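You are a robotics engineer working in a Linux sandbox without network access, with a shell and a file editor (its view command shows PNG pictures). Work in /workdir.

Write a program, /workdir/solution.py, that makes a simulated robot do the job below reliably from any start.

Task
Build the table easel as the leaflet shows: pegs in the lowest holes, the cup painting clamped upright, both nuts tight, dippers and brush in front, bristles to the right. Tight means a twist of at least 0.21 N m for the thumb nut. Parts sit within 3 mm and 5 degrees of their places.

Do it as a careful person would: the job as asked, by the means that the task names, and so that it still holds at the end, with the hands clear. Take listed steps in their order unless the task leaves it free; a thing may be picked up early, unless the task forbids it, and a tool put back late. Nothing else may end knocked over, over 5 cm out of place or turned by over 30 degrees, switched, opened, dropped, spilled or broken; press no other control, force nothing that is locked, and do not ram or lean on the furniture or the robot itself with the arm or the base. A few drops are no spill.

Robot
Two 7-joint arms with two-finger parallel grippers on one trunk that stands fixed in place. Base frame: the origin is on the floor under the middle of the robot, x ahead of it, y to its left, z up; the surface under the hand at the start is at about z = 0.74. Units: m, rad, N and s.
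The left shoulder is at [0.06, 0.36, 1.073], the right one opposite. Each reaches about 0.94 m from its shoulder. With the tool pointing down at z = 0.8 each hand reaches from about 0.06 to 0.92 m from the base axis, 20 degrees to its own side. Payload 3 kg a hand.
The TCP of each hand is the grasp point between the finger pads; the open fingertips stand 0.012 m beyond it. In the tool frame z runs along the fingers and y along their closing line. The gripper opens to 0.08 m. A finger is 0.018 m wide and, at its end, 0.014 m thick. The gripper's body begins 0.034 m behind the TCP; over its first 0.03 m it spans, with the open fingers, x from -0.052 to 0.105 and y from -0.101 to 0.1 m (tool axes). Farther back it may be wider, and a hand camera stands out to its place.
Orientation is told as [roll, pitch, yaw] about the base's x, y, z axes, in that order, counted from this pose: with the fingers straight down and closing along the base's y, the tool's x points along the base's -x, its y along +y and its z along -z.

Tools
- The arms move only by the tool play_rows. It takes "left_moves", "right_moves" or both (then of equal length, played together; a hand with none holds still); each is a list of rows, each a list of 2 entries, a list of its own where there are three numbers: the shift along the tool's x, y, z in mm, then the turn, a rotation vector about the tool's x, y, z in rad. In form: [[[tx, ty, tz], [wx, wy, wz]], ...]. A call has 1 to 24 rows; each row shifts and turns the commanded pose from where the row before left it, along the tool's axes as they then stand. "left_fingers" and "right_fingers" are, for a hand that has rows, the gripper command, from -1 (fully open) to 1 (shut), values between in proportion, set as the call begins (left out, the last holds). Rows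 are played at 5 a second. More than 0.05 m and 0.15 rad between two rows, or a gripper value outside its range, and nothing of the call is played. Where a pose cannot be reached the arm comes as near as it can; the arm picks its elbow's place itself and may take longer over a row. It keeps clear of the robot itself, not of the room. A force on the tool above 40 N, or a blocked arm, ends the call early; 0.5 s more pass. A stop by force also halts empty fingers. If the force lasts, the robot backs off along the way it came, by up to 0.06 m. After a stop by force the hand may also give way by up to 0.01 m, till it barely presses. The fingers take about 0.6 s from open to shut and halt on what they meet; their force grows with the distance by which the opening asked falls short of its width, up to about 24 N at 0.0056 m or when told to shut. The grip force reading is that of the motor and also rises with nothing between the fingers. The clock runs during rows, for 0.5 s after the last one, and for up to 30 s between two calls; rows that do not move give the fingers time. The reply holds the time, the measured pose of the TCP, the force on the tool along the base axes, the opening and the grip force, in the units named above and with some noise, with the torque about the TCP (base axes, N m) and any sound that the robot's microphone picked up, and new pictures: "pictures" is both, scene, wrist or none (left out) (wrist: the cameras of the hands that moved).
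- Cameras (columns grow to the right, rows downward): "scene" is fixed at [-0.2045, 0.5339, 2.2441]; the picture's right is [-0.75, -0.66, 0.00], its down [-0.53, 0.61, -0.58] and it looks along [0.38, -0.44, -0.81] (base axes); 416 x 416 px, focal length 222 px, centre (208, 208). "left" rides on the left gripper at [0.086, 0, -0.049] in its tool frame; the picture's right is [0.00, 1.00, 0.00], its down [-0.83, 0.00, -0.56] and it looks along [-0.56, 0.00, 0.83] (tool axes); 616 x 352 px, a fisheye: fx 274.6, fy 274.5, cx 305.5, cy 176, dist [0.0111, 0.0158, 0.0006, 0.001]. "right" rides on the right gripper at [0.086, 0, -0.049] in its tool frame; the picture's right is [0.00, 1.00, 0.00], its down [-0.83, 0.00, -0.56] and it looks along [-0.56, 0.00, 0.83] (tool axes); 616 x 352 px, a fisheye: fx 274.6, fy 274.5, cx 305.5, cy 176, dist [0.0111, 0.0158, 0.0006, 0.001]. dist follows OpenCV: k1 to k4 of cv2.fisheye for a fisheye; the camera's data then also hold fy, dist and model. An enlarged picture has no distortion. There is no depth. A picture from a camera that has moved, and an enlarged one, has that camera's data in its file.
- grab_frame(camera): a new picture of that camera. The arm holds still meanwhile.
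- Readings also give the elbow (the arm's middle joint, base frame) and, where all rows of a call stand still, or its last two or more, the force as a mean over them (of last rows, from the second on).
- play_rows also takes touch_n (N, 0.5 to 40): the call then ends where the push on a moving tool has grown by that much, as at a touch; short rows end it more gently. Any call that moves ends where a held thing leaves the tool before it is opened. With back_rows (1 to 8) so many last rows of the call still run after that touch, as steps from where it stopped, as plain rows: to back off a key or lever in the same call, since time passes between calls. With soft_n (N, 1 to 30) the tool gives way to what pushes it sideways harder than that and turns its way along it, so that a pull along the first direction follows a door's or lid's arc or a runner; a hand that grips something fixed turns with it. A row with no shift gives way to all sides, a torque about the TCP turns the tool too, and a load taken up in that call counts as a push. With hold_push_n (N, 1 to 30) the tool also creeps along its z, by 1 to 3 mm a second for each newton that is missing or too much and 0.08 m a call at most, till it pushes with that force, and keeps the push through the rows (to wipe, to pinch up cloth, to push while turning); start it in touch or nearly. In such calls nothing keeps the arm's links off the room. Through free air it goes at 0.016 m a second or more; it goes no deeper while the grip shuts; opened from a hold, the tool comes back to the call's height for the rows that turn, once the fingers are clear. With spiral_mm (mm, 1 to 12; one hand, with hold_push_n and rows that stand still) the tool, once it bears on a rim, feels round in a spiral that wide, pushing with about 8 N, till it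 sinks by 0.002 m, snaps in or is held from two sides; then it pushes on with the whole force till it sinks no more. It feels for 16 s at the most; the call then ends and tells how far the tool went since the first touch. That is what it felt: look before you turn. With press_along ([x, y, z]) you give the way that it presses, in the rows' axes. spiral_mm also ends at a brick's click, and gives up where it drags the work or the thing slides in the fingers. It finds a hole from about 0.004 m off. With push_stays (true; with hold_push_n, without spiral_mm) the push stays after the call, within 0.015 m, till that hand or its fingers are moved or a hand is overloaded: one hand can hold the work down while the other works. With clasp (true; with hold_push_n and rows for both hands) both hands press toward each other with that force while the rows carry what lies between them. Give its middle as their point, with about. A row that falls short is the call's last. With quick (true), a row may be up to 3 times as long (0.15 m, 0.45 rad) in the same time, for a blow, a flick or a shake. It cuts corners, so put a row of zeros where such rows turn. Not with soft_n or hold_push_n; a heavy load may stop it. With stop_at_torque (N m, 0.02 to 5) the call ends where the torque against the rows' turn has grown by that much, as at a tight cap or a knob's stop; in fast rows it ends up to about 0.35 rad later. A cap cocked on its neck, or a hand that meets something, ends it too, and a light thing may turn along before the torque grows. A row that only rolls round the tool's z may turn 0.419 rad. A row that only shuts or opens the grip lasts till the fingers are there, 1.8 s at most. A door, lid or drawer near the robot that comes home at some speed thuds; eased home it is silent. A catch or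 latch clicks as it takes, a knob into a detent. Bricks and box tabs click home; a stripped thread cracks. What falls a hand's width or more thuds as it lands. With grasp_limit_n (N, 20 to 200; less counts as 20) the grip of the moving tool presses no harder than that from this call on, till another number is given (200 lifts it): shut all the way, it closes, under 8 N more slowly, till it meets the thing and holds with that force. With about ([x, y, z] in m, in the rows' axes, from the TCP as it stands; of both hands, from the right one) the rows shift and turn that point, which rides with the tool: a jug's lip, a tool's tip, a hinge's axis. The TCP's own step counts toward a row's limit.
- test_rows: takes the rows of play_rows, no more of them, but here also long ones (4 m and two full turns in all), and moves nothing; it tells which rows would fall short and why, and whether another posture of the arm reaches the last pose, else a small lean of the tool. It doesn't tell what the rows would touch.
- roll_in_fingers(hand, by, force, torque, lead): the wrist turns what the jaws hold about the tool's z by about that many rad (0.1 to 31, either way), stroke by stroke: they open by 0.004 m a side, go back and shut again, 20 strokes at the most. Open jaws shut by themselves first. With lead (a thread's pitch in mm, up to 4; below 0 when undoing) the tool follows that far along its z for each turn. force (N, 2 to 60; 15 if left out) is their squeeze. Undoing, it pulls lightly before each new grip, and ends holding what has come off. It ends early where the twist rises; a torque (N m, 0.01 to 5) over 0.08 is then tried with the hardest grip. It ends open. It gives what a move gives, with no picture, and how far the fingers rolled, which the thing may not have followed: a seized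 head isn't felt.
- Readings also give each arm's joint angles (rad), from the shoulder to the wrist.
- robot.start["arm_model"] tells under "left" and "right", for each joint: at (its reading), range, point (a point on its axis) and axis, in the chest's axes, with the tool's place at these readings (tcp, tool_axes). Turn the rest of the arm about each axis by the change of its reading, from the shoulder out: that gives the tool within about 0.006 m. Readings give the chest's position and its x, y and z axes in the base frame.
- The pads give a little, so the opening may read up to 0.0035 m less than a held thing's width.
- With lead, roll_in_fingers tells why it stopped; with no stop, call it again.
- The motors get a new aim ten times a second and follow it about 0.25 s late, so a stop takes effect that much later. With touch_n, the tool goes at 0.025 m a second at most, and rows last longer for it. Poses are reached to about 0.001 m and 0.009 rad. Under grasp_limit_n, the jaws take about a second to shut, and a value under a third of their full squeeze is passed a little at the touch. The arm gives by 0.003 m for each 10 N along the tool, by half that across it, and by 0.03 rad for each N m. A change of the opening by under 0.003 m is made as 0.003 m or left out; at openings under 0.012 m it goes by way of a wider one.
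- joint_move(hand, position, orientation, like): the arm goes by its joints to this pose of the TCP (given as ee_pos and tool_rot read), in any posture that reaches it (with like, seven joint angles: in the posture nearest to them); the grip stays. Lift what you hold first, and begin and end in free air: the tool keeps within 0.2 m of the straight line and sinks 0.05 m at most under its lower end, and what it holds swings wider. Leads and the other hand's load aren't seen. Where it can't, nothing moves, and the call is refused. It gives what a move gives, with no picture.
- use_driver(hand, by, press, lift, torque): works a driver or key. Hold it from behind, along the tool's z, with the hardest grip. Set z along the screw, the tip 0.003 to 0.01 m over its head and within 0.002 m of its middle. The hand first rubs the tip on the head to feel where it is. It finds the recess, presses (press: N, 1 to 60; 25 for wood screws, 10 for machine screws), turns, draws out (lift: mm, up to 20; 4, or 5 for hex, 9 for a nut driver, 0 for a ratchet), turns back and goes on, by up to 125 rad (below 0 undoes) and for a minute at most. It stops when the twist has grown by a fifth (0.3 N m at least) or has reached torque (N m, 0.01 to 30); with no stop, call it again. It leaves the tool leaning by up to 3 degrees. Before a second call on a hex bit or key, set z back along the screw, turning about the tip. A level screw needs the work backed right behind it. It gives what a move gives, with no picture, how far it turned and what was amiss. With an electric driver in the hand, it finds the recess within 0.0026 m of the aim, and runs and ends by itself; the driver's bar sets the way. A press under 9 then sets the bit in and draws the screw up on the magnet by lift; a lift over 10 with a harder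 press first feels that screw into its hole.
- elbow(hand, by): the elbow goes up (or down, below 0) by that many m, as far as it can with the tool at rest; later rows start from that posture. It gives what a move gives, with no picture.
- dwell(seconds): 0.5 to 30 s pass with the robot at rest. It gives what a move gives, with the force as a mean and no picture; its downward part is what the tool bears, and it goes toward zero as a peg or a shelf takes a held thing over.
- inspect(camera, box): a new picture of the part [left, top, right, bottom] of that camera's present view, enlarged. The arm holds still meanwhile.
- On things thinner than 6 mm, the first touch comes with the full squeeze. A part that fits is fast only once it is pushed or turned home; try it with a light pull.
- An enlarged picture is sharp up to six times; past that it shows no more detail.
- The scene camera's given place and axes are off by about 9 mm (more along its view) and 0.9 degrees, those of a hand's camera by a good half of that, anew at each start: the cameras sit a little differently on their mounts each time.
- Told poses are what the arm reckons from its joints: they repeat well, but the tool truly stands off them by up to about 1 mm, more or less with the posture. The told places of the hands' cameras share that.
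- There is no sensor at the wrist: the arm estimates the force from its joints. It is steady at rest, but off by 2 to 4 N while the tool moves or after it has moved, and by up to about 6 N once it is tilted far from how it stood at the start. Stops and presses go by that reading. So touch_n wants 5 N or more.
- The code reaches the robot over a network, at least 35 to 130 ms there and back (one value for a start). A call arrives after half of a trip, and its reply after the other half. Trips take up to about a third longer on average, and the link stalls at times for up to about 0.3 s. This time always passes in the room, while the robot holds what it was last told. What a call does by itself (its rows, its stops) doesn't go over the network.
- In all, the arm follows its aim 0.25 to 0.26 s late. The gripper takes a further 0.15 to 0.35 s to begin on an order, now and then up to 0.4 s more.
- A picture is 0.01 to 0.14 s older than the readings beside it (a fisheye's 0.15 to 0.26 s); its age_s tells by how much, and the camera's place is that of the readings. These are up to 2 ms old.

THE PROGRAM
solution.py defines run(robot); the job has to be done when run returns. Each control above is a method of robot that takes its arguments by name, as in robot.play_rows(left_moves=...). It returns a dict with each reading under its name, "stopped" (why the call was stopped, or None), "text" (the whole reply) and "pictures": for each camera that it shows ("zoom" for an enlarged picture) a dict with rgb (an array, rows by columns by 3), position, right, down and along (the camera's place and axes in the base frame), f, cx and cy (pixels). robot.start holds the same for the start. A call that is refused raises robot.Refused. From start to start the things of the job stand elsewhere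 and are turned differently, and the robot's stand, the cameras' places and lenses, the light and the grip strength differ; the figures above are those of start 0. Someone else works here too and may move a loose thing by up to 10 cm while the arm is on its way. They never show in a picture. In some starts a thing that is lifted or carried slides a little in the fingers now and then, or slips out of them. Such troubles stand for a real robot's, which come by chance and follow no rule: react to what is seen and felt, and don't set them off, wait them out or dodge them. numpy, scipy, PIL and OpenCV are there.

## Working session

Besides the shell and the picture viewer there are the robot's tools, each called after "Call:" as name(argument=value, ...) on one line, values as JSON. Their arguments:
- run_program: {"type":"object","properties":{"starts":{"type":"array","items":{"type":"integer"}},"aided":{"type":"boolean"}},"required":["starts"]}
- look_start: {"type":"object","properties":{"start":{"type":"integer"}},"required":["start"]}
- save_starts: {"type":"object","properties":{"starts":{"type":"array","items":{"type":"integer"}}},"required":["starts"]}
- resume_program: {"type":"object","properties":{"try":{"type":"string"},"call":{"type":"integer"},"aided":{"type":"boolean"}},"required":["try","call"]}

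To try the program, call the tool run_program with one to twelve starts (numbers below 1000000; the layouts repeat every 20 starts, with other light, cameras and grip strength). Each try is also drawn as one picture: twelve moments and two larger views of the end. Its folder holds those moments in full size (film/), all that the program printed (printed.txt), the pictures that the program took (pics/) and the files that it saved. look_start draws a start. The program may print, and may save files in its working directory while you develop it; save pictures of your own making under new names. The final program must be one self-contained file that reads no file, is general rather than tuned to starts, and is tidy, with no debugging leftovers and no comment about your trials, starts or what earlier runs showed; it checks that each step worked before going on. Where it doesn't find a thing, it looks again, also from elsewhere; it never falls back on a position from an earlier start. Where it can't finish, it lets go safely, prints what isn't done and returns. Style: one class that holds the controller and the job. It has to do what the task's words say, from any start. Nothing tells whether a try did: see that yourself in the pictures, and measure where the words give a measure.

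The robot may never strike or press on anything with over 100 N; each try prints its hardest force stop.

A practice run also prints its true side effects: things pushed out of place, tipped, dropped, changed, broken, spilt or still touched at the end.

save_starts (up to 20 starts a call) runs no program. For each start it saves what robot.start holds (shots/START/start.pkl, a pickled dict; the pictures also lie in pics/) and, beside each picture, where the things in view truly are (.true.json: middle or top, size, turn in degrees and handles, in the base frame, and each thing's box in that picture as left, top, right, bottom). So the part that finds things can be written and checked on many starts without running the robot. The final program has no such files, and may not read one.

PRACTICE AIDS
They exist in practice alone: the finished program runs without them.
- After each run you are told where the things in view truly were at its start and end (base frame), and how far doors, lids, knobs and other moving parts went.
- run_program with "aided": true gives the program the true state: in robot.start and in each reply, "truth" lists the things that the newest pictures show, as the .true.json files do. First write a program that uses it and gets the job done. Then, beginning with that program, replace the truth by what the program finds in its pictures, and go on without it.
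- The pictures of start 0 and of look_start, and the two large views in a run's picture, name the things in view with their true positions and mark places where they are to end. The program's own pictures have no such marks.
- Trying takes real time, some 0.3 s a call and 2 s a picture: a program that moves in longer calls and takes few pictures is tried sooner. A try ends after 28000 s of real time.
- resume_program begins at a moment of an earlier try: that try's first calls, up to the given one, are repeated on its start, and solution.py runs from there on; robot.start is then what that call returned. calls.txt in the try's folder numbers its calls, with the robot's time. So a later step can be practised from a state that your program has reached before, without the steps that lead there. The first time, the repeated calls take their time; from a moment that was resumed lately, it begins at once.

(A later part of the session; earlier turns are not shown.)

Call:
run_program(starts=[273,276,277,280,282,286,288,290,294,299,305,309])

```text
start 273: the program ran to its end; ended at 1401 s after 600 calls; force stops 0; side effects: none; picture: runs/070_start273/film.png
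truly, at the start (base frame, m): easel foot middle [0.793, 0.029, 0.771], turned 178.0 degrees; easel upright middle [0.875, 0.382, 0.877], turned -91.0 degrees; ledge peg middle [0.795, -0.177, 0.768], turned -91.0 degrees; thick washer middle [0.793, -0.307, 0.763], turned -91.0 degrees; small steel dipper middle [0.721, -0.312, 0.767], turned 96.0 degrees; easel upright middle [0.874, 0.282, 0.877], turned -91.0 degrees; ledge peg middle [0.794, -0.237, 0.768], turned -91.0 degrees; thick washer middle [0.792, -0.367, 0.763], turned -91.0 degrees; small steel dipper middle [0.707, -0.366, 0.767], turned -91.0 degrees; dark easel ledge middle [0.648, 0.32, 0.763], turned -91.0 degrees; small cup painting middle [0.878, -0.278, 0.817], turned -91.0 degrees; easel clamp bar middle [0.72, 0.344, 0.761], turned 86.0 degrees; easel head rail middle [0.807, 0.318, 0.758], turned -91.0 degrees; black study brush middle [0.628, -0.265, 0.768], turned -91.0 degrees; thumb nut middle [0.719, -0.162, 0.76], turned -60.0 degrees; thumb nut middle [0.709, -0.236, 0.76], turned -91.0 degrees
truly, at the end (base frame, m): easel foot middle [0.669, 0.036, 0.771], turned -75.0 degrees; easel upright middle [0.677, 0.142, 0.877], turned -75.0 degrees; ledge peg middle [0.721, -0.053, 0.801], turned -76.0 degrees; thick washer middle [0.727, -0.051, 0.984], turned -61.0 degrees; small steel dipper middle [0.629, 0.067, 0.773], turned 80.0 degrees; easel upright middle [0.728, -0.051, 0.877], turned -75.0 degrees; ledge peg middle [0.67, 0.14, 0.8], turned -75.0 degrees; thick washer middle [0.677, 0.142, 0.984], turned -60.0 degrees; small steel dipper middle [0.65, -0.011, 0.773], turned -105.0 degrees; dark easel ledge middle [0.692, 0.042, 0.818], turned -75.0 degrees; small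 cup painting middle [0.686, 0.042, 0.876], turned -75.0 degrees; easel clamp bar middle [0.694, 0.043, 0.944], turned -75.0 degrees; easel head rail middle [0.703, 0.046, 0.977], turned -76.0 degrees; black study brush middle [0.605, 0.016, 0.79], turned -75.0 degrees; thumb nut middle [0.728, -0.052, 0.994], turned -82.0 degrees; thumb nut middle [0.677, 0.142, 0.994], turned -68.0 degrees
Trying again: the right nut slipped out of the fingers.
The easel is built.

start 276: the program ran to its end; ended at 1535 s after 856 calls; force stops 0; side effects: none; picture: runs/070_start276/film.png
truly, at the start (base frame, m): easel foot middle [0.696, -0.136, 0.771], turned -24.0 degrees; easel upright middle [0.894, 0.259, 0.877], turned -95.0 degrees; ledge peg middle [0.773, -0.292, 0.768], turned -95.0 degrees; thick washer middle [0.761, -0.422, 0.763], turned -95.0 degrees; small steel dipper middle [0.677, -0.415, 0.767], turned -95.0 degrees; easel upright middle [0.886, 0.16, 0.877], turned -95.0 degrees; ledge peg middle [0.768, -0.352, 0.768], turned -95.0 degrees; thick washer middle [0.756, -0.482, 0.763], turned -95.0 degrees; small steel dipper middle [0.672, -0.474, 0.767], turned -95.0 degrees; dark easel ledge middle [0.615, 0.301, 0.761], turned 87.0 degrees; small cup painting middle [0.849, -0.399, 0.817], turned -95.0 degrees; easel clamp bar middle [0.749, 0.273, 0.761], turned 81.0 degrees; easel head rail middle [0.822, 0.2, 0.758], turned -95.0 degrees; black study brush middle [0.6, -0.368, 0.768], turned -95.0 degrees; thumb nut middle [0.688, -0.285, 0.76], turned -95.0 degrees; thumb nut middle [0.683, -0.345, 0.76], turned -95.0 degrees
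truly, at the end (base frame, m): easel foot middle [0.79, 0.019, 0.771], turned -25.0 degrees; easel upright middle [0.714, 0.092, 0.878], turned -25.0 degrees; ledge peg middle [0.892, 0.002, 0.801], turned -25.0 degrees; thick washer middle [0.96, 0.033, 0.743], turned 80.0 degrees; small steel dipper middle [0.677, -0.415, 0.767], turned -95.0 degrees; easel upright middle [0.896, 0.009, 0.878], turned -25.0 degrees; ledge peg middle [0.71, 0.084, 0.8], turned -24.0 degrees; thick washer middle [0.715, 0.091, 0.987], turned 38.0 degrees; small steel dipper middle [0.672, -0.474, 0.767], turned -95.0 degrees; dark easel ledge middle [0.8, 0.041, 0.818], turned -25.0 degrees; small cup painting middle [0.795, 0.032, 0.876], turned -25.0 degrees; easel clamp bar middle [0.801, 0.042, 0.943], turned -25.0 degrees; easel head rail middle [0.811, 0.075, 0.96], turned -9.0 degrees; black study brush middle [0.601, -0.368, 0.768], turned -95.0 degrees; thumb nut middle [0.715, 0.091, 1.0], turned -55.0 degrees; thumb nut middle [0.722, -0.1, 0.76], turned -56.0 degrees
Trying again: the foot slipped out of the fingers.
Trying again: the left washer seems to sit 6 mm off.
Trying again: the left washer seems to sit 3 mm off.
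Trying again: the left washer stopped 20 mm short.
Trying again: the left washer stopped 21 mm short.
Trying again: the left washer stopped 21 mm short.
Trying again: the left washer stopped 21 mm short.
Trying again: the left washer stopped 21 mm short.
Trying again: the right nut is not where it was put.
Trying again: the right washer is not where it was put.
Trying again: the right washer was not found.
Trying again: the right washer was not found.
Trying again: the right washer was not found.
Trying again: the right washer was not found.
Trying again: the right washer was not found.
Giving up: the right washer was not found. Not done: the right nut, the left nut, the tightening of the right nut, the tightening of the left nut, the right dipper, the left dipper, the brush, the check of the painting.

start 277: the program ran to its end; ended at 1251 s after 537 calls; force stops 0; side effects: none; picture: runs/070_start277/film.png
truly, at the start (base frame, m): easel foot middle [0.676, -0.033, 0.771], turned -103.0 degrees; easel upright middle [0.888, 0.354, 0.877], turned -90.0 degrees; ledge peg middle [0.809, -0.206, 0.768], turned -90.0 degrees; thick washer middle [0.807, -0.336, 0.763], turned -90.0 degrees; small steel dipper middle [0.722, -0.335, 0.767], turned -90.0 degrees; easel upright middle [0.887, 0.254, 0.877], turned -90.0 degrees; ledge peg middle [0.809, -0.266, 0.768], turned -90.0 degrees; thick washer middle [0.807, -0.396, 0.763], turned -90.0 degrees; small steel dipper middle [0.723, -0.407, 0.767], turned -45.0 degrees; dark easel ledge middle [0.617, 0.318, 0.763], turned -116.0 degrees; small cup painting middle [0.893, -0.307, 0.817], turned -90.0 degrees; easel clamp bar middle [0.749, 0.29, 0.761], turned -90.0 degrees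; easel head rail middle [0.82, 0.289, 0.758], turned -90.0 degrees; black study brush middle [0.643, -0.295, 0.768], turned -90.0 degrees; thumb nut middle [0.723, -0.205, 0.76], turned -90.0 degrees; thumb nut middle [0.723, -0.265, 0.76], turned -90.0 degrees
truly, at the end (base frame, m): easel foot middle [0.682, 0.005, 0.771], turned -76.0 degrees; easel upright middle [0.692, 0.11, 0.877], turned -76.0 degrees; ledge peg middle [0.733, -0.085, 0.801], turned -76.0 degrees; thick washer middle [0.74, -0.083, 0.984], turned -77.0 degrees; small steel dipper middle [0.644, 0.037, 0.773], turned -76.0 degrees; easel upright middle [0.74, -0.084, 0.877], turned -76.0 degrees; ledge peg middle [0.684, 0.108, 0.8], turned -76.0 degrees; thick washer middle [0.692, 0.111, 0.984], turned -60.0 degrees; small steel dipper middle [0.663, -0.04, 0.773], turned 0.0 degrees; dark easel ledge middle [0.706, 0.011, 0.818], turned -76.0 degrees; small cup painting middle [0.7, 0.01, 0.876], turned -76.0 degrees; easel clamp bar middle [0.708, 0.012, 0.944], turned -76.0 degrees; easel head rail middle [0.717, 0.014, 0.977], turned -76.0 degrees; black study brush middle [0.618, -0.012, 0.79], turned -76.0 degrees; thumb nut middle [0.74, -0.084, 0.994], turned -127.0 degrees; thumb nut middle [0.692, 0.11, 0.994], turned -85.0 degrees
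The easel is built.

start 280: the program ran to its end; ended at 1289 s after 564 calls; force stops 0; side effects: none; picture: runs/070_start280/film.png
truly, at the start (base frame, m): easel foot middle [0.7, 0.123, 0.771], turned -139.0 degrees; easel upright middle [0.878, 0.466, 0.877], turned -90.0 degrees; ledge peg middle [0.802, -0.094, 0.768], turned -90.0 degrees; thick washer middle [0.801, -0.224, 0.763], turned -90.0 degrees; small steel dipper middle [0.714, -0.233, 0.767], turned -11.0 degrees; easel upright middle [0.878, 0.366, 0.877], turned -90.0 degrees; ledge peg middle [0.802, -0.154, 0.768], turned -90.0 degrees; thick washer middle [0.801, -0.284, 0.763], turned -90.0 degrees; small steel dipper middle [0.716, -0.284, 0.767], turned -90.0 degrees; dark easel ledge middle [0.623, 0.485, 0.763], turned -106.0 degrees; small cup painting middle [0.886, -0.195, 0.817], turned -90.0 degrees; easel clamp bar middle [0.739, 0.401, 0.761], turned -90.0 degrees; easel head rail middle [0.811, 0.401, 0.758], turned -90.0 degrees; black study brush middle [0.636, -0.184, 0.768], turned -90.0 degrees; thumb nut middle [0.717, -0.094, 0.76], turned -90.0 degrees; thumb nut middle [0.716, -0.154, 0.76], turned -90.0 degrees
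truly, at the end (base frame, m): easel foot middle [0.674, 0.097, 0.771], turned -60.0 degrees; easel upright middle [0.654, 0.2, 0.878], turned 120.0 degrees; ledge peg middle [0.748, 0.024, 0.801], turned -60.0 degrees; thick washer middle [0.753, 0.027, 0.984], turned -107.0 degrees; small steel dipper middle [0.668, 0.047, 0.773], turned -42.0 degrees; easel upright middle [0.754, 0.027, 0.878], turned -60.0 degrees; ledge peg middle [0.647, 0.196, 0.8], turned -59.0 degrees; thick washer middle [0.653, 0.2, 0.984], turned -59.0 degrees; small steel dipper middle [0.628, 0.116, 0.773], turned -76.0 degrees; dark easel ledge middle [0.695, 0.109, 0.818], turned -60.0 degrees; small cup painting middle [0.689, 0.106, 0.876], turned -60.0 degrees; easel clamp bar middle [0.696, 0.109, 0.944], turned -60.0 degrees; easel head rail middle [0.703, 0.114, 0.977], turned 120.0 degrees; black study brush middle [0.616, 0.062, 0.79], turned -60.0 degrees; thumb nut middle [0.653, 0.2, 0.994], turned -72.0 degrees; thumb nut middle [0.753, 0.027, 0.994], turned -85.0 degrees
Trying again: the foot is not where it was.
Trying again: the left dipper slipped out of the fingers.
The easel is built.

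start 282: the program ran to its end; ended at 1389 s after 605 calls; force stops 0; side effects: none; picture: runs/070_start282/film.png
truly, at the start (base frame, m): easel foot middle [0.795, -0.076, 0.771], turned 82.0 degrees; easel upright middle [0.884, 0.305, 0.877], turned -90.0 degrees; ledge peg middle [0.812, -0.255, 0.768], turned -90.0 degrees; thick washer middle [0.812, -0.385, 0.763], turned -90.0 degrees; small steel dipper middle [0.738, -0.364, 0.767], turned 15.0 degrees; easel upright middle [0.884, 0.205, 0.877], turned -90.0 degrees; ledge peg middle [0.812, -0.315, 0.768], turned -90.0 degrees; thick washer middle [0.812, -0.445, 0.763], turned -90.0 degrees; small steel dipper middle [0.727, -0.445, 0.767], turned -90.0 degrees; dark easel ledge middle [0.594, 0.205, 0.761], turned -72.0 degrees; small cup painting middle [0.896, -0.355, 0.817], turned -90.0 degrees; easel clamp bar middle [0.746, 0.24, 0.761], turned -90.0 degrees; easel head rail middle [0.817, 0.24, 0.758], turned -90.0 degrees; black study brush middle [0.646, -0.346, 0.768], turned -90.0 degrees; thumb nut middle [0.735, -0.271, 0.76], turned -169.0 degrees; thumb nut middle [0.726, -0.315, 0.76], turned -90.0 degrees
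truly, at the end (base frame, m): easel foot middle [0.679, -0.045, 0.771], turned -60.0 degrees; easel upright middle [0.658, 0.059, 0.877], turned 120.0 degrees; ledge peg middle [0.752, -0.117, 0.801], turned -59.0 degrees; thick washer middle [0.757, -0.115, 0.984], turned -150.0 degrees; small steel dipper middle [0.632, -0.025, 0.773], turned 45.0 degrees; easel upright middle [0.758, -0.114, 0.878], turned -60.0 degrees; ledge peg middle [0.651, 0.055, 0.8], turned -61.0 degrees; thick washer middle [0.657, 0.058, 0.984], turned -60.0 degrees; small steel dipper middle [0.673, -0.094, 0.773], turned -60.0 degrees; dark easel ledge middle [0.699, -0.033, 0.818], turned -60.0 degrees; small cup painting middle [0.693, -0.036, 0.876], turned -60.0 degrees; easel clamp bar middle [0.7, -0.032, 0.943], turned -60.0 degrees; easel head rail middle [0.707, -0.028, 0.977], turned -60.0 degrees; black study brush middle [0.62, -0.077, 0.79], turned -60.0 degrees; thumb nut middle [0.758, -0.115, 0.994], turned 150.0 degrees; thumb nut middle [0.657, 0.058, 0.994], turned -26.0 degrees
Trying again: there is no place to look from.
Trying again: there is no place to look from.
Trying again: there is no place to look from.
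Trying again: there is no place to look from.
Trying again: the right hand did not get there (stopped in row 9 (right hand): the held thing left the tool; the commanded pose is now the measured one).
Trying again: the ledge slipped out of the fingers.
The easel is built.

start 286: the program ran to its end; ended at 1294 s after 574 calls; force stops 0; side effects: none; picture: runs/070_start286/film.png
truly, at the start (base frame, m): easel foot middle [0.735, -0.037, 0.771], turned 130.0 degrees; easel upright middle [0.894, 0.327, 0.877], turned -93.0 degrees; ledge peg middle [0.785, -0.227, 0.768], turned -93.0 degrees; thick washer middle [0.777, -0.357, 0.763], turned -93.0 degrees; small steel dipper middle [0.692, -0.352, 0.767], turned -93.0 degrees; easel upright middle [0.888, 0.227, 0.877], turned -93.0 degrees; ledge peg middle [0.782, -0.287, 0.768], turned -93.0 degrees; thick washer middle [0.773, -0.417, 0.763], turned -93.0 degrees; small steel dipper middle [0.674, -0.415, 0.767], turned -159.0 degrees; dark easel ledge middle [0.604, 0.324, 0.76], turned -90.0 degrees; small cup painting middle [0.864, -0.332, 0.817], turned -93.0 degrees; easel clamp bar middle [0.751, 0.271, 0.761], turned -93.0 degrees; easel head rail middle [0.823, 0.266, 0.758], turned -93.0 degrees; black study brush middle [0.615, -0.307, 0.768], turned -93.0 degrees; thumb nut middle [0.7, -0.222, 0.76], turned -93.0 degrees; thumb nut middle [0.696, -0.282, 0.76], turned -93.0 degrees
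truly, at the end (base frame, m): easel foot middle [0.668, -0.008, 0.771], turned -63.0 degrees; easel upright middle [0.653, 0.097, 0.878], turned 117.0 degrees; ledge peg middle [0.737, -0.085, 0.801], turned -62.0 degrees; thick washer middle [0.743, -0.082, 0.984], turned -138.0 degrees; small steel dipper middle [0.623, 0.014, 0.773], turned -31.0 degrees; easel upright middle [0.743, -0.081, 0.878], turned -63.0 degrees; ledge peg middle [0.646, 0.093, 0.8], turned -63.0 degrees; thick washer middle [0.652, 0.097, 0.984], turned -93.0 degrees; small steel dipper middle [0.659, -0.056, 0.773], turned -86.0 degrees; dark easel ledge middle [0.688, 0.003, 0.818], turned -63.0 degrees; small cup painting middle [0.682, 0.0, 0.876], turned -63.0 degrees; easel clamp bar middle [0.69, 0.004, 0.943], turned -63.0 degrees; easel head rail middle [0.697, 0.007, 0.977], turned -63.0 degrees; black study brush middle [0.608, -0.038, 0.79], turned -62.0 degrees; thumb nut middle [0.742, -0.082, 0.994], turned -88.0 degrees; thumb nut middle [0.652, 0.096, 0.994], turned -59.0 degrees
Trying again: the ledge slipped out of the fingers.
The easel is built.

start 288: the program ran to its end; ended at 434 s after 221 calls; force stops 1, the hardest at 40 N; side effects: none; picture: runs/070_start288/film.png
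truly, at the start (base frame, m): easel foot middle [0.662, 0.032, 0.771], turned 131.0 degrees; easel upright middle [0.877, 0.406, 0.877], turned -90.0 degrees; ledge peg middle [0.804, -0.154, 0.768], turned -90.0 degrees; thick washer middle [0.804, -0.284, 0.763], turned -90.0 degrees; small steel dipper middle [0.719, -0.285, 0.767], turned -90.0 degrees; easel upright middle [0.877, 0.306, 0.877], turned -90.0 degrees; ledge peg middle [0.804, -0.214, 0.768], turned -90.0 degrees; thick washer middle [0.804, -0.344, 0.763], turned -90.0 degrees; small steel dipper middle [0.717, -0.361, 0.767], turned -22.0 degrees; dark easel ledge middle [0.651, 0.34, 0.763], turned -90.0 degrees; small cup painting middle [0.889, -0.254, 0.817], turned -90.0 degrees; easel clamp bar middle [0.739, 0.34, 0.761], turned -90.0 degrees; easel head rail middle [0.81, 0.341, 0.758], turned -90.0 degrees; black study brush middle [0.639, -0.245, 0.768], turned -90.0 degrees; thumb nut middle [0.718, -0.155, 0.76], turned -90.0 degrees; thumb nut middle [0.706, -0.222, 0.76], turned 29.0 degrees
truly, at the end (base frame, m): easel foot middle [0.675, 0.037, 0.771], turned -60.0 degrees; easel upright middle [0.656, 0.141, 0.877], turned 120.0 degrees; ledge peg middle [0.748, -0.036, 0.801], turned -60.0 degrees; thick washer middle [0.804, -0.284, 0.763], turned -90.0 degrees; small steel dipper middle [0.719, -0.285, 0.767], turned -90.0 degrees; easel upright middle [0.756, -0.032, 0.877], turned -60.0 degrees; ledge peg middle [0.649, 0.138, 0.801], turned -60.0 degrees; thick washer middle [0.804, -0.344, 0.763], turned -90.0 degrees; small steel dipper middle [0.717, -0.361, 0.767], turned -22.0 degrees; dark easel ledge middle [0.676, 0.322, 0.763], turned -88.0 degrees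; small cup painting middle [0.889, -0.254, 0.817], turned -90.0 degrees; easel clamp bar middle [0.739, 0.34, 0.761], turned -90.0 degrees; easel head rail middle [0.81, 0.341, 0.758], turned -90.0 degrees; black study brush middle [0.639, -0.245, 0.768], turned -90.0 degrees; thumb nut middle [0.718, -0.155, 0.76], turned -90.0 degrees; thumb nut middle [0.706, -0.222, 0.76], turned 29.0 degrees
Trying again: the fingers met something beside the ledge.
Trying again: no hand can bring the ledge to its seat.
Trying again: no hand can bring the ledge to its seat.
Trying again: no hand can bring the ledge to its seat.
Trying again: no hand can bring the ledge to its seat.
Trying again: no hand can bring the ledge to its seat.
Trying again: no hand can bring the ledge to its seat.
Giving up: no hand can bring the ledge to its seat. Not done: the ledge, the painting, the clamp, the rail, the right washer, the left washer, the setting on of the right nut, the setting on of the left nut, the right nut, the left nut, the tightening of the right nut, the tightening of the left nut, the right dipper, the left dipper, the brush, the check of the painting.

start 290: the program ran to its end; ended at 1239 s after 554 calls; force stops 0; side effects: none; picture: runs/070_start290/film.png
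truly, at the start (base frame, m): easel foot middle [0.676, -0.012, 0.771], turned 13.0 degrees; easel upright middle [0.893, 0.382, 0.877], turned -94.0 degrees; ledge peg middle [0.775, -0.171, 0.768], turned -94.0 degrees; thick washer middle [0.764, -0.3, 0.763], turned -94.0 degrees; small steel dipper middle [0.68, -0.294, 0.767], turned -94.0 degrees; easel upright middle [0.885, 0.282, 0.877], turned -94.0 degrees; ledge peg middle [0.77, -0.23, 0.768], turned -94.0 degrees; thick washer middle [0.76, -0.36, 0.763], turned -94.0 degrees; small steel dipper middle [0.675, -0.353, 0.767], turned -94.0 degrees; dark easel ledge middle [0.661, 0.3, 0.763], turned 76.0 degrees; small cup painting middle [0.851, -0.277, 0.817], turned -94.0 degrees; easel clamp bar middle [0.749, 0.328, 0.761], turned -94.0 degrees; easel head rail middle [0.821, 0.322, 0.758], turned -94.0 degrees; black study brush middle [0.603, -0.248, 0.768], turned -94.0 degrees; thumb nut middle [0.672, -0.165, 0.76], turned -2.0 degrees; thumb nut middle [0.685, -0.224, 0.76], turned -94.0 degrees
truly, at the end (base frame, m): easel foot middle [0.661, 0.029, 0.771], turned -65.0 degrees; easel upright middle [0.65, 0.134, 0.877], turned 115.0 degrees; ledge peg middle [0.729, -0.049, 0.801], turned -64.0 degrees; thick washer middle [0.735, -0.046, 0.984], turned 174.0 degrees; small steel dipper middle [0.617, 0.053, 0.773], turned -114.0 degrees; easel upright middle [0.735, -0.046, 0.877], turned -65.0 degrees; ledge peg middle [0.643, 0.131, 0.8], turned -64.0 degrees; thick washer middle [0.65, 0.135, 0.984], turned -98.0 degrees; small steel dipper middle [0.652, -0.019, 0.773], turned -114.0 degrees; dark easel ledge middle [0.683, 0.04, 0.818], turned -65.0 degrees; small cup painting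 middle [0.678, 0.037, 0.876], turned -65.0 degrees; easel clamp bar middle [0.685, 0.041, 0.944], turned -65.0 degrees; easel head rail middle [0.692, 0.045, 0.977], turned 115.0 degrees; black study brush middle [0.601, 0.0, 0.79], turned -65.0 degrees; thumb nut middle [0.65, 0.134, 0.994], turned 12.0 degrees; thumb nut middle [0.735, -0.046, 0.994], turned -94.0 degrees
The easel is built.

start 294: the program ran to its end; ended at 1272 s after 559 calls; force stops 0; side effects: none; picture: runs/070_start294/film.png
truly, at the start (base frame, m): easel foot middle [0.727, 0.057, 0.771], turned 13.0 degrees; easel upright middle [0.861, 0.471, 0.877], turned -87.0 degrees; ledge peg middle [0.815, -0.092, 0.768], turned -87.0 degrees; thick washer middle [0.821, -0.222, 0.763], turned -87.0 degrees; small steel dipper middle [0.736, -0.227, 0.767], turned -87.0 degrees; easel upright middle [0.866, 0.371, 0.877], turned -87.0 degrees; ledge peg middle [0.818, -0.152, 0.768], turned -87.0 degrees; thick washer middle [0.824, -0.282, 0.763], turned -87.0 degrees; small steel dipper middle [0.739, -0.287, 0.767], turned -87.0 degrees; dark easel ledge middle [0.617, 0.373, 0.763], turned 80.0 degrees; small cup painting middle [0.904, -0.188, 0.817], turned -87.0 degrees; easel clamp bar middle [0.726, 0.399, 0.761], turned -87.0 degrees; easel head rail middle [0.808, 0.295, 0.758], turned -87.0 degrees; black study brush middle [0.654, -0.191, 0.768], turned -87.0 degrees; thumb nut middle [0.729, -0.097, 0.76], turned -87.0 degrees; thumb nut middle [0.722, -0.158, 0.76], turned -88.0 degrees
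truly, at the end (base frame, m): easel foot middle [0.676, 0.094, 0.771], turned -57.0 degrees; easel upright middle [0.651, 0.197, 0.877], turned 122.0 degrees; ledge peg middle [0.753, 0.025, 0.801], turned -57.0 degrees; thick washer middle [0.758, 0.028, 0.984], turned -87.0 degrees; small steel dipper middle [0.629, 0.111, 0.773], turned -70.0 degrees; easel upright middle [0.759, 0.029, 0.877], turned -57.0 degrees; ledge peg middle [0.645, 0.192, 0.8], turned -57.0 degrees; thick washer middle [0.651, 0.196, 0.984], turned -73.0 degrees; small steel dipper middle [0.673, 0.044, 0.773], turned -55.0 degrees; dark easel ledge middle [0.696, 0.107, 0.818], turned -57.0 degrees; small cup painting middle [0.689, 0.104, 0.876], turned -58.0 degrees; easel clamp bar middle [0.698, 0.108, 0.943], turned -57.0 degrees; easel head rail middle [0.704, 0.112, 0.977], turned -57.0 degrees; black study brush middle [0.621, 0.057, 0.79], turned -57.0 degrees; thumb nut middle [0.759, 0.029, 0.994], turned -78.0 degrees; thumb nut middle [0.651, 0.197, 0.994], turned -67.0 degrees
The easel is built.

start 299: the program ran to its end; ended at 1360 s after 592 calls; force stops 0; side effects: none; picture: runs/070_start299/film.png
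truly, at the start (base frame, m): easel foot middle [0.741, 0.002, 0.771], turned -13.0 degrees; easel upright middle [0.903, 0.387, 0.877], turned -93.0 degrees; ledge peg middle [0.798, -0.168, 0.768], turned -93.0 degrees; thick washer middle [0.79, -0.298, 0.763], turned -93.0 degrees; small steel dipper middle [0.705, -0.293, 0.767], turned -93.0 degrees; easel upright middle [0.898, 0.287, 0.877], turned -93.0 degrees; ledge peg middle [0.794, -0.228, 0.768], turned -93.0 degrees; thick washer middle [0.787, -0.358, 0.763], turned -93.0 degrees; small steel dipper middle [0.702, -0.353, 0.767], turned -93.0 degrees; dark easel ledge middle [0.618, 0.29, 0.762], turned -70.0 degrees; small cup painting middle [0.877, -0.273, 0.817], turned -93.0 degrees; easel clamp bar middle [0.763, 0.291, 0.761], turned -90.0 degrees; easel head rail middle [0.833, 0.326, 0.758], turned -93.0 degrees; black study brush middle [0.627, -0.249, 0.768], turned -93.0 degrees; thumb nut middle [0.712, -0.163, 0.76], turned -93.0 degrees; thumb nut middle [0.709, -0.223, 0.76], turned -93.0 degrees
truly, at the end (base frame, m): easel foot middle [0.677, 0.03, 0.771], turned -64.0 degrees; easel upright middle [0.664, 0.135, 0.877], turned 116.0 degrees; ledge peg middle [0.746, -0.048, 0.801], turned -63.0 degrees; thick washer middle [0.752, -0.045, 0.984], turned -78.0 degrees; small steel dipper middle [0.633, 0.053, 0.773], turned -97.0 degrees; easel upright middle [0.752, -0.045, 0.877], turned -64.0 degrees; ledge peg middle [0.656, 0.131, 0.8], turned -64.0 degrees; thick washer middle [0.664, 0.135, 0.984], turned -49.0 degrees; small steel dipper middle [0.668, -0.019, 0.773], turned -36.0 degrees; dark easel ledge middle [0.698, 0.041, 0.818], turned -64.0 degrees; small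 cup painting middle [0.694, 0.038, 0.876], turned -64.0 degrees; easel clamp bar middle [0.7, 0.042, 0.944], turned -64.0 degrees; easel head rail middle [0.708, 0.045, 0.977], turned 116.0 degrees; black study brush middle [0.617, 0.0, 0.79], turned -64.0 degrees; thumb nut middle [0.752, -0.045, 0.994], turned -84.0 degrees; thumb nut middle [0.664, 0.135, 0.994], turned -62.0 degrees
Trying again: the rail slipped out of the fingers.
Trying again: the left nut slipped out of the fingers.
The easel is built.

start 305: the program ran to its end; ended at 1269 s after 541 calls; force stops 0; side effects: none; picture: runs/070_start305/film.png
truly, at the start (base frame, m): easel foot middle [0.683, 0.085, 0.771], turned 94.0 degrees; easel upright middle [0.849, 0.479, 0.877], turned -88.0 degrees; ledge peg middle [0.798, -0.083, 0.768], turned -88.0 degrees; thick washer middle [0.802, -0.213, 0.763], turned -88.0 degrees; small steel dipper middle [0.719, -0.199, 0.767], turned 2.0 degrees; easel upright middle [0.853, 0.379, 0.877], turned -88.0 degrees; ledge peg middle [0.8, -0.143, 0.768], turned -88.0 degrees; thick washer middle [0.805, -0.273, 0.763], turned -88.0 degrees; small steel dipper middle [0.72, -0.277, 0.767], turned -88.0 degrees; dark easel ledge middle [0.621, 0.45, 0.763], turned 98.0 degrees; small cup painting middle [0.886, -0.18, 0.817], turned -88.0 degrees; easel clamp bar middle [0.713, 0.409, 0.761], turned -88.0 degrees; easel head rail middle [0.793, 0.498, 0.758], turned -77.0 degrees; black study brush middle [0.636, -0.18, 0.768], turned -88.0 degrees; thumb nut middle [0.712, -0.087, 0.76], turned -88.0 degrees; thumb nut middle [0.715, -0.147, 0.76], turned -88.0 degrees
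truly, at the end (base frame, m): easel foot middle [0.661, 0.103, 0.771], turned -59.0 degrees; easel upright middle [0.639, 0.206, 0.878], turned 121.0 degrees; ledge peg middle [0.736, 0.031, 0.801], turned -58.0 degrees; thick washer middle [0.741, 0.034, 0.984], turned -105.0 degrees; small steel dipper middle [0.615, 0.122, 0.773], turned 19.0 degrees; easel upright middle [0.742, 0.035, 0.878], turned -59.0 degrees; ledge peg middle [0.632, 0.202, 0.8], turned -59.0 degrees; thick washer middle [0.638, 0.205, 0.984], turned -102.0 degrees; small steel dipper middle [0.657, 0.053, 0.773], turned -42.0 degrees; dark easel ledge middle [0.681, 0.115, 0.818], turned -59.0 degrees; small cup painting middle [0.674, 0.113, 0.876], turned -59.0 degrees; easel clamp bar middle [0.682, 0.116, 0.943], turned -59.0 degrees; easel head rail middle [0.689, 0.12, 0.977], turned -59.0 degrees; black study brush middle [0.604, 0.068, 0.79], turned -59.0 degrees; thumb nut middle [0.741, 0.034, 0.994], turned -99.0 degrees; thumb nut middle [0.638, 0.205, 0.994], turned -173.0 degrees
The easel is built.

start 309: the program ran to its end; ended at 1299 s after 570 calls; force stops 0; side effects: none; picture: runs/070_start309/film.png
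truly, at the start (base frame, m): easel foot middle [0.699, 0.11, 0.771], turned 0.0 degrees; easel upright middle [0.868, 0.475, 0.877], turned -90.0 degrees; ledge peg middle [0.794, -0.085, 0.768], turned -90.0 degrees; thick washer middle [0.794, -0.215, 0.763], turned -90.0 degrees; small steel dipper middle [0.709, -0.215, 0.767], turned -90.0 degrees; easel upright middle [0.868, 0.375, 0.877], turned -90.0 degrees; ledge peg middle [0.794, -0.145, 0.768], turned -90.0 degrees; thick washer middle [0.794, -0.275, 0.763], turned -90.0 degrees; small steel dipper middle [0.709, -0.275, 0.767], turned -90.0 degrees; dark easel ledge middle [0.627, 0.386, 0.763], turned 80.0 degrees; small cup painting middle [0.879, -0.185, 0.817], turned -90.0 degrees; easel clamp bar middle [0.73, 0.41, 0.761], turned -90.0 degrees; easel head rail middle [0.801, 0.41, 0.758], turned -90.0 degrees; black study brush middle [0.629, -0.176, 0.768], turned -90.0 degrees; thumb nut middle [0.709, -0.085, 0.76], turned -90.0 degrees; thumb nut middle [0.728, -0.164, 0.76], turned -14.0 degrees
truly, at the end (base frame, m): easel foot middle [0.668, 0.106, 0.771], turned -59.0 degrees; easel upright middle [0.647, 0.21, 0.877], turned 121.0 degrees; ledge peg middle [0.742, 0.034, 0.801], turned -60.0 degrees; thick washer middle [0.748, 0.038, 0.984], turned -75.0 degrees; small steel dipper middle [0.663, 0.057, 0.773], turned -74.0 degrees; easel upright middle [0.749, 0.038, 0.877], turned -59.0 degrees; ledge peg middle [0.639, 0.206, 0.8], turned -59.0 degrees; thick washer middle [0.647, 0.21, 0.984], turned -31.0 degrees; small steel dipper middle [0.622, 0.124, 0.773], turned -89.0 degrees; dark easel ledge middle [0.688, 0.118, 0.818], turned -59.0 degrees; small cup painting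 middle [0.683, 0.115, 0.876], turned -59.0 degrees; easel clamp bar middle [0.69, 0.119, 0.944], turned -59.0 degrees; easel head rail middle [0.697, 0.124, 0.977], turned -60.0 degrees; black study brush middle [0.61, 0.07, 0.79], turned -59.0 degrees; thumb nut middle [0.646, 0.21, 0.994], turned -129.0 degrees; thumb nut middle [0.749, 0.038, 0.994], turned -37.0 degrees
Trying again: the painting stopped 14 mm short.
The easel is built.
```

```bash
cd /workdir; cmp solution.py dev/sol_070.py && echo same070; ls runs/070_start276 runs/070_start276/film runs/070_start288/pics | head -60; awk 'length>125' solution.py | cut -c1-60; awk 'length>125' dev/sol_063.py | wc -l
```

```text
same070
runs/070_start276:
calls.txt
film
film.png
pics
printed.txt
solution.py

runs/070_start276/film:
00_0s.png
01_42s.png
02_123s.png
03_176s.png
04_252s.png
05_348s.png
06_538s.png
07_739s.png
08_915s.png
09_1072s.png
10_1322s.png
11_1535s.png

runs/070_start288/pics:
000_left.json
000_left.png
000_right.json
000_right.png
000_scene.json
000_scene.png
002_right.json
002_right.png
003_left.json
003_left.png
009_zoom.json
009_zoom.png
011_zoom.json
011_zoom.png
014_zoom.json
014_zoom.png
016_zoom.json
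016_zoom.png
020_zoom.json
020_zoom.png
022_zoom.json
022_zoom.png
029_zoom.json
029_zoom.png
031_zoom.json
031_zoom.png
034_zoom.json
034_zoom.png
036_zoom.json
036_zoom.png
039_zoom.json
039_zoom.png
041_zoom.json
041_zoom.png
045_zoom.json
045_zoom.png
046_zoom.json
        return np.vstack([arm_solids(arm, tools, margin)[0],
        levels = [[shift(z=MAT_HEIGHT)], [shift(z=TABLE_HEIG
            more = self.detect(sort.model, [ground @ rest fo
        fits = [fit(self.parts[name].kind.model, self.place(
                           *(spread((1.5, 1.5, 0.5), (0.1, 0
            views.append(self.look(points, (260, 340), (15, 
6
```

View /workdir/runs/070_start276/film.png

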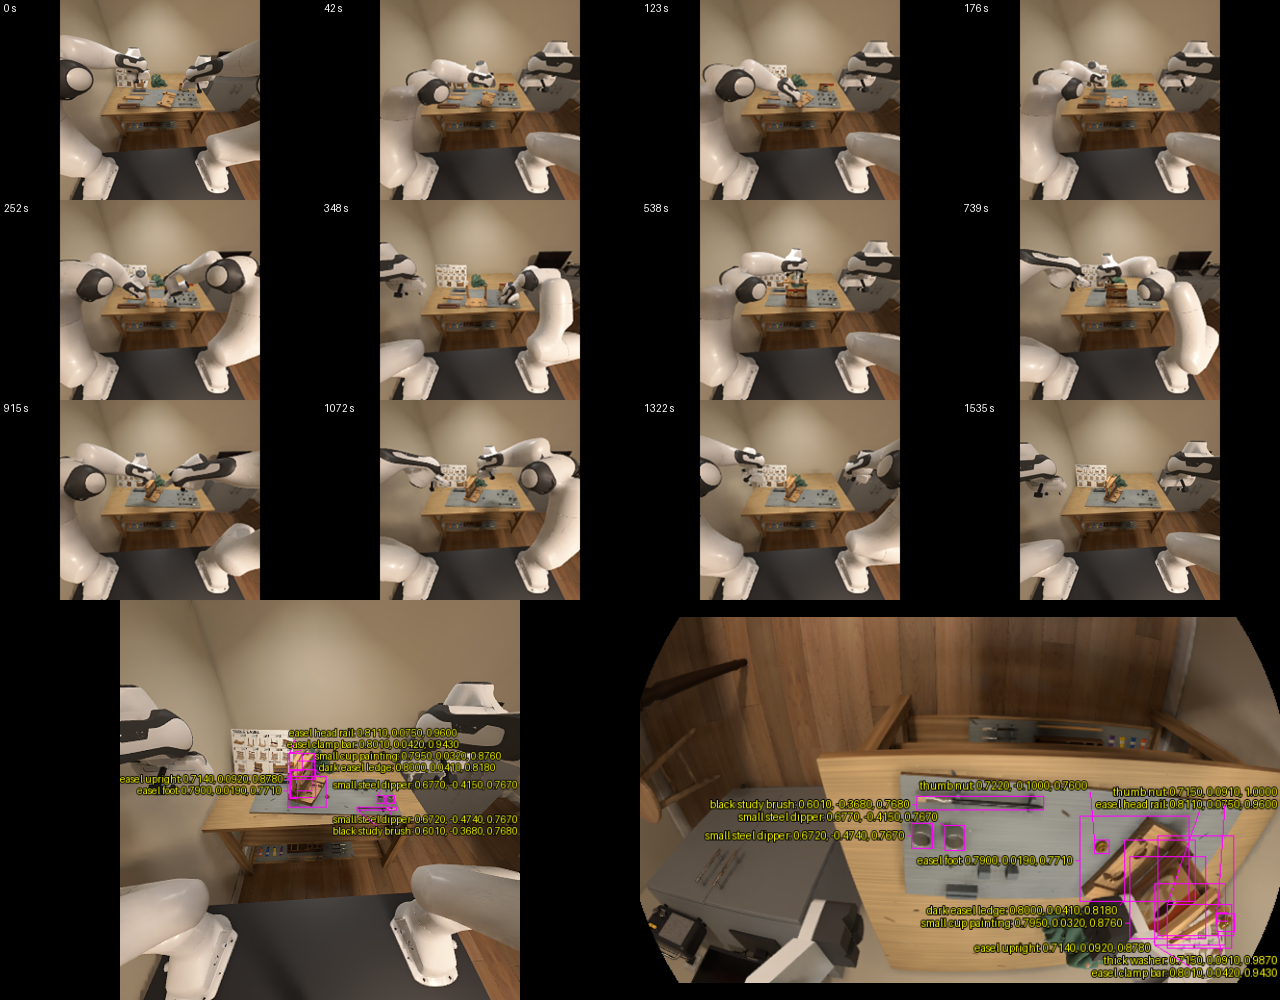

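View /workdir/runs/070_start288/film.png

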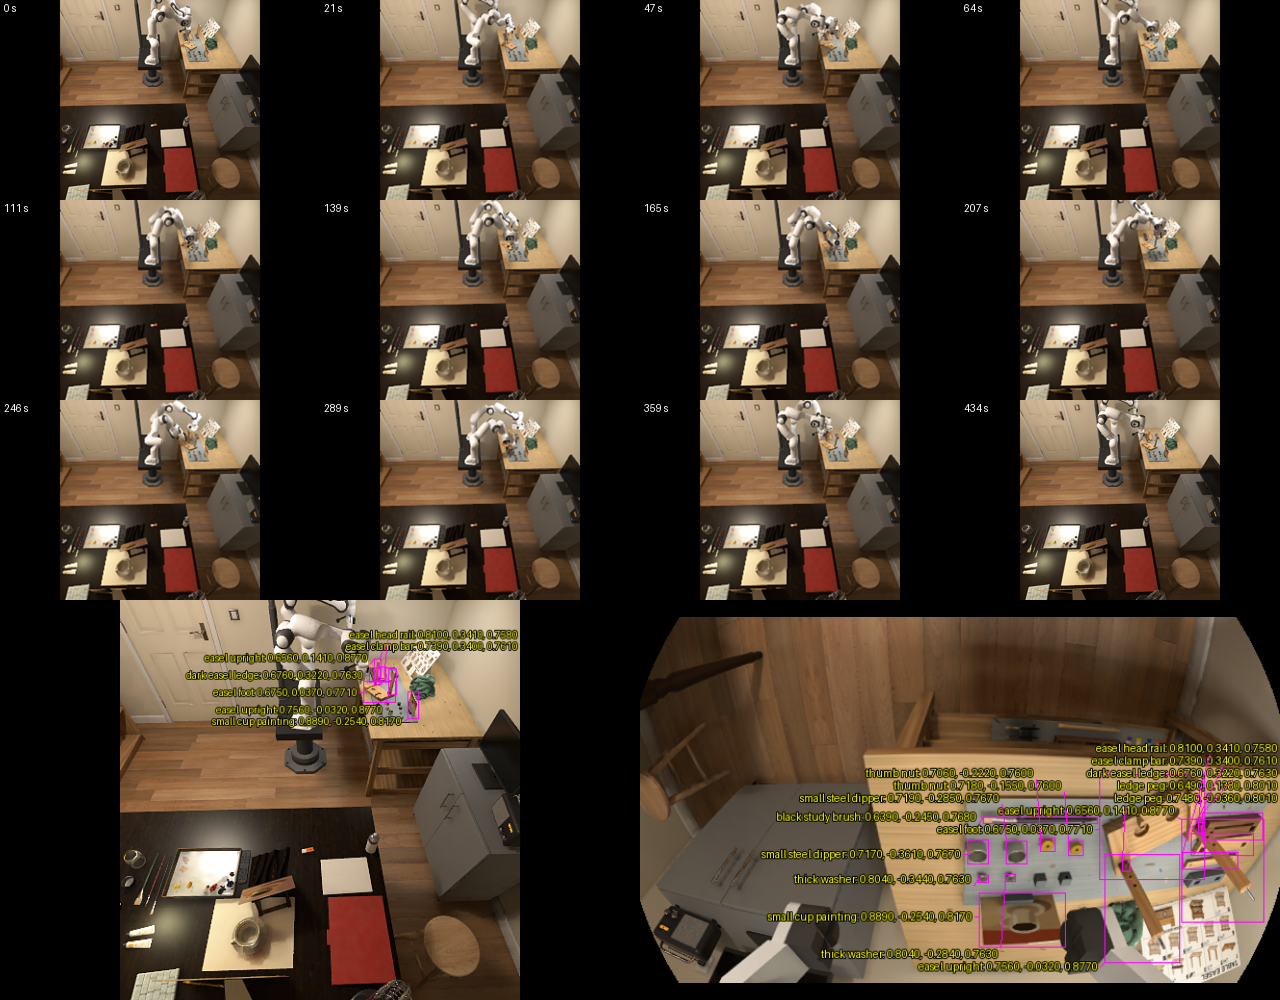

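```bash
cd /workdir; awk '$2>590 && $2<930' runs/070_start276/calls.txt | tr '\n' ';' | cut -c1-6000; echo; ls runs/070_start276/pics | grep png | tr '\n' ' '; echo; awk '$2>270 && $2<345' runs/070_start288/calls.txt | tr '\n' ';'; echo;  ls runs/070_start288/pics | grep png | tail -32 | tr '\n' ' '
```

```text
304 591.1 s joint_move;305 592.5 s play_rows;306 592.7 s inspect;307 594.8 s joint_move;308 594.9 s inspect;309 598.0 s joint_move;310 600.3 s joint_move;311 601.5 s play_rows;312 601.7 s inspect;313 603.6 s play_rows;314 606.0 s play_rows;315 607.2 s play_rows;316 609.7 s play_rows;317 612.3 s joint_move;318 615.2 s joint_move;319 617.4 s joint_move;320 620.5 s joint_move;321 622.4 s play_rows;322 622.6 s inspect;323 624.5 s joint_move;324 624.7 s inspect;325 627.4 s joint_move;326 628.8 s play_rows;327 629.0 s inspect;328 631.2 s joint_move;329 633.1 s joint_move;330 633.3 s inspect;331 634.8 s play_rows;332 636.3 s play_rows;333 639.4 s play_rows;334 640.9 s play_rows;335 643.5 s play_rows;336 644.9 s play_rows;337 647.4 s play_rows;338 650.9 s play_rows;339 652.1 s play_rows;340 654.0 s play_rows;341 656.0 s joint_move;342 658.7 s play_rows;343 658.9 s inspect;344 662.3 s joint_move;345 662.5 s inspect;346 664.4 s play_rows;347 666.8 s play_rows;348 668.0 s play_rows;349 670.1 s play_rows;350 673.0 s joint_move;351 675.9 s joint_move;352 678.0 s play_rows;353 679.8 s play_rows;354 680.0 s inspect;355 682.5 s joint_move;356 682.6 s inspect;357 685.8 s joint_move;358 688.0 s play_rows;359 688.2 s inspect;360 689.3 s play_rows;361 690.6 s play_rows;362 694.2 s play_rows;363 695.3 s play_rows;364 696.7 s play_rows;365 698.0 s joint_move;366 699.7 s play_rows;367 699.8 s inspect;368 702.4 s joint_move;369 702.5 s inspect;370 704.3 s play_rows;371 706.8 s play_rows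;372 708.0 s play_rows;373 710.1 s play_rows;374 712.1 s joint_move;375 714.2 s joint_move;376 717.6 s joint_move;377 720.4 s play_rows;378 722.5 s play_rows;379 722.6 s inspect;380 726.0 s joint_move;381 726.2 s inspect;382 730.3 s joint_move;383 732.2 s play_rows;384 732.3 s inspect;385 733.4 s play_rows;386 734.7 s play_rows;387 738.4 s play_rows;388 739.4 s play_rows;389 740.9 s play_rows;390 742.8 s joint_move;391 744.3 s play_rows;392 744.5 s inspect;393 747.5 s joint_move;394 750.3 s joint_move;395 750.4 s inspect;396 752.1 s joint_move;397 752.3 s inspect;398 754.6 s joint_move;399 754.8 s inspect;400 757.0 s joint_move;401 757.2 s inspect;402 758.5 s play_rows;403 760.9 s play_rows;404 762.2 s play_rows;405 764.4 s play_rows;406 767.3 s joint_move;407 769.1 s play_rows;408 769.3 s inspect;409 771.9 s joint_move;410 772.0 s inspect;411 774.5 s joint_move;412 776.5 s play_rows;413 776.7 s inspect;414 777.8 s joint_move;415 778.0 s inspect;416 780.5 s play_rows;417 783.4 s joint_move;418 783.5 s inspect;419 784.7 s play_rows;420 786.3 s play_rows;421 788.2 s play_rows;422 789.8 s play_rows;423 791.6 s play_rows;424 793.3 s play_rows;425 795.1 s play_rows;426 796.7 s play_rows;427 798.5 s play_rows;428 800.1 s play_rows;429 801.9 s play_rows;430 802.7 s play_rows;431 803.7 s joint_move;432 805.8 s play_rows;433 805.9 s inspect;434 809.2 s joint_move;435 811.4 s play_rows;436 811.5 s inspect;437 814.1 s joint_move;438 814.3 s inspect;439 816.8 s joint_move;440 817.0 s inspect;441 818.7 s play_rows;442 821.4 s joint_move;443 821.5 s inspect;444 822.9 s play_rows;445 824.5 s play_rows;446 826.5 s play_rows;447 828.1 s play_rows;448 830.0 s play_rows;449 831.6 s play_rows;450 833.4 s play_rows;451 835.0 s play_rows;452 836.9 s play_rows;453 838.5 s play_rows;454 840.3 s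 play_rows;455 841.1 s play_rows;456 842.3 s joint_move;457 844.1 s play_rows;458 844.3 s inspect;459 847.2 s joint_move;460 848.7 s play_rows;461 848.9 s inspect;462 851.5 s joint_move;463 851.7 s inspect;464 854.4 s joint_move;465 854.5 s inspect;466 855.7 s joint_move;467 855.8 s inspect;468 857.2 s play_rows;469 858.8 s play_rows;470 860.7 s play_rows;471 862.3 s play_rows;472 864.3 s play_rows;473 865.9 s play_rows;474 867.7 s play_rows;475 869.3 s play_rows;476 871.1 s play_rows;477 872.7 s play_rows;478 874.5 s play_rows;479 875.3 s play_rows;480 876.7 s joint_move;481 878.7 s play_rows;482 878.9 s inspect;483 881.5 s joint_move;484 881.6 s inspect;485 884.2 s joint_move;486 884.4 s inspect;487 886.2 s joint_move;488 887.5 s play_rows;489 887.6 s inspect;490 890.3 s play_rows;491 892.5 s joint_move;492 892.6 s inspect;493 893.8 s play_rows;494 895.4 s play_rows;495 897.4 s play_rows;496 899.0 s play_rows;497 900.8 s play_rows;498 902.4 s play_rows;499 904.4 s play_rows;500 906.0 s play_rows;501 907.8 s play_rows;502 909.4 s play_rows;503 911.2 s play_rows;504 912.1 s play_rows;505 913.1 s joint_move;506 914.9 s play_rows;507 915.0 s inspect;508 917.3 s joint_move;509 917.4 s inspect;510 920.0 s joint_move;511 920.1 s inspect;512 922.0 s joint_move;513 923.0 s play_rows;514 923.2 s inspect;515 924.8 s play_rows;516 926.5 s joint_move;517 926.6 s inspect;518 927.8 s play_rows;519 929.5 s play_rows;

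000_left.png 000_right.png 000_scene.png 002_right.png 003_left.png 007_zoom.png 011_zoom.png 014_zoom.png 017_zoom.png 020_zoom.png 022_zoom.png 028_zoom.png 030_zoom.png 033_zoom.png 035_zoom.png 038_zoom.png 040_zoom.png 044_zoom.png 045_zoom.png 048_zoom.png 051_right.png 062_zoom.png 066_zoom.png 068_zoom.png 072_zoom.png 074_right.png 092_zoom.png 096_zoom.png 107_zoom.png 111_zoom.png 127_zoom.png 130_zoom.png 141_zoom.png 145_zoom.png 161_zoom.png 165_zoom.png 175_zoom.png 179_zoom.png 182_zoom.png 198_zoom.png 205_zoom.png 217_zoom.png 219_zoom.png 222_zoom.png 240_zoom.png 243_zoom.png 256_zoom.png 259_zoom.png 261_zoom.png 275_zoom.png 277_zoom.png 288_zoom.png 292_zoom.png 301_zoom.png 306_zoom.png 318_zoom.png 321_zoom.png 324_zoom.png 335_zoom.png 347_zoom.png 349_zoom.png 354_zoom.png 364_zoom.png 366_zoom.png 369_zoom.png 373_zoom.png 386_zoom.png 388_zoom.png 398_zoom.png 400_zoom.png 403_zoom.png 411_zoom.png 414_zoom.png 424_zoom.png 426_zoom.png 429_zoom.png 438_zoom.png 441_zoom.png 443_zoom.png 445_zoom.png 447_zoom.png 454_zoom.png 456_zoom.png 459_zoom.png 461_zoom.png 465_zoom.png 480_zoom.png 483_zoom.png 485_zoom.png 487_zoom.png 490_zoom.png 506_zoom.png 509_zoom.png 511_zoom.png 513_zoom.png 515_zoom.png 531_zoom.png 533_zoom.png 535_zoom.png 538_zoom.png 541_zoom.png 557_zoom.png 559_zoom.png 561_zoom.png 564_zoom.png 567_zoom.png 582_zoom.png 584_zoom.png 587_zoom.png 590_zoom.png 592_zoom.png 603_zoom.png 605_zoom.png 615_zoom.png 618_zoom.png 620_zoom.png 622_zoom.png 624_zoom.png 636_zoom.png 645_zoom.png 647_zoom.png 650_zoom.png 663_zoom.png 665_zoom.png 667_zoom.png 669_zoom.png 671_zoom.png 675_zoom.png 678_zoom.png 681_zoom.png 684_zoom.png 687_zoom.png 689_zoom.png 692_zoom.png 695_zoom.png 697_zoom.png 699_zoom.png 701_zoom.png 706_zoom.png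 710_zoom.png 712_zoom.png 715_zoom.png 718_zoom.png 720_zoom.png 723_zoom.png 725_zoom.png 728_zoom.png 731_zoom.png 736_zoom.png 739_zoom.png 743_zoom.png 745_zoom.png 747_zoom.png 749_zoom.png 751_zoom.png 753_zoom.png 755_zoom.png 758_zoom.png 760_zoom.png 763_zoom.png 765_zoom.png 767_zoom.png 769_zoom.png 771_zoom.png 774_zoom.png 778_zoom.png 780_zoom.png 783_zoom.png 785_zoom.png 787_zoom.png 789_zoom.png 791_zoom.png 793_zoom.png 796_zoom.png 798_zoom.png 800_zoom.png 803_zoom.png 807_zoom.png 809_zoom.png 812_zoom.png 814_zoom.png 816_zoom.png 818_zoom.png 820_zoom.png 822_zoom.png 824_zoom.png 826_zoom.png 828_zoom.png 830_zoom.png 833_zoom.png 838_zoom.png 840_zoom.png 842_zoom.png 844_zoom.png 846_zoom.png 848_zoom.png 850_zoom.png 852_zoom.png 854_zoom.png 856_zoom.png 858_zoom.png 860_zoom.png 863_zoom.png 867_zoom.png 869_zoom.png 871_zoom.png 873_zoom.png 875_zoom.png 877_zoom.png 880_zoom.png 882_zoom.png 884_zoom.png 886_zoom.png 889_zoom.png 893_zoom.png 895_zoom.png 897_zoom.png 899_zoom.png 901_zoom.png 903_zoom.png 905_zoom.png 907_zoom.png 909_zoom.png 911_zoom.png 913_zoom.png 
140 270.1 s joint_move;141 271.8 s play_rows;142 271.9 s inspect;143 273.8 s play_rows;144 275.8 s joint_move;145 275.9 s inspect;146 278.6 s joint_move;147 280.0 s play_rows;148 280.0 s inspect;149 281.1 s play_rows;150 282.5 s play_rows;151 286.0 s play_rows;152 287.0 s play_rows;153 288.1 s play_rows;154 289.5 s play_rows;155 290.8 s joint_move;156 292.4 s play_rows;157 293.9 s play_rows;158 295.7 s play_rows;159 299.2 s play_rows;160 301.6 s play_rows;161 303.2 s play_rows;162 305.3 s joint_move;163 305.3 s inspect;164 307.1 s joint_move;165 308.6 s play_rows;166 308.7 s inspect;167 310.4 s play_rows;168 312.8 s play_rows;169 313.9 s play_rows;170 315.9 s play_rows;171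 318.3 s joint_move;172 320.5 s play_rows;173 322.1 s joint_move;174 323.9 s play_rows;175 323.9 s inspect;176 325.9 s joint_move;177 326.0 s inspect;178 329.2 s joint_move;179 329.2 s inspect;180 330.7 s joint_move;181 330.7 s inspect;182 331.9 s play_rows;183 333.2 s play_rows;184 336.7 s play_rows;185 337.7 s play_rows;186 339.1 s play_rows;187 340.2 s joint_move;188 341.7 s play_rows;189 343.3 s play_rows;
054_zoom.png 057_left.png 080_zoom.png 083_zoom.png 098_zoom.png 101_zoom.png 103_zoom.png 105_zoom.png 120_zoom.png 124_zoom.png 139_zoom.png 146_zoom.png 157_zoom.png 162_zoom.png 170_zoom.png 174_zoom.png 177_zoom.png 194_zoom.png 197_zoom.png 207_zoom.png 209_zoom.png 211_zoom.png 213_zoom.png 228_zoom.png 231_zoom.png 239_zoom.png 241_zoom.png 244_zoom.png 247_zoom.png 249_zoom.png 252_zoom.png 254_zoom.png 
```

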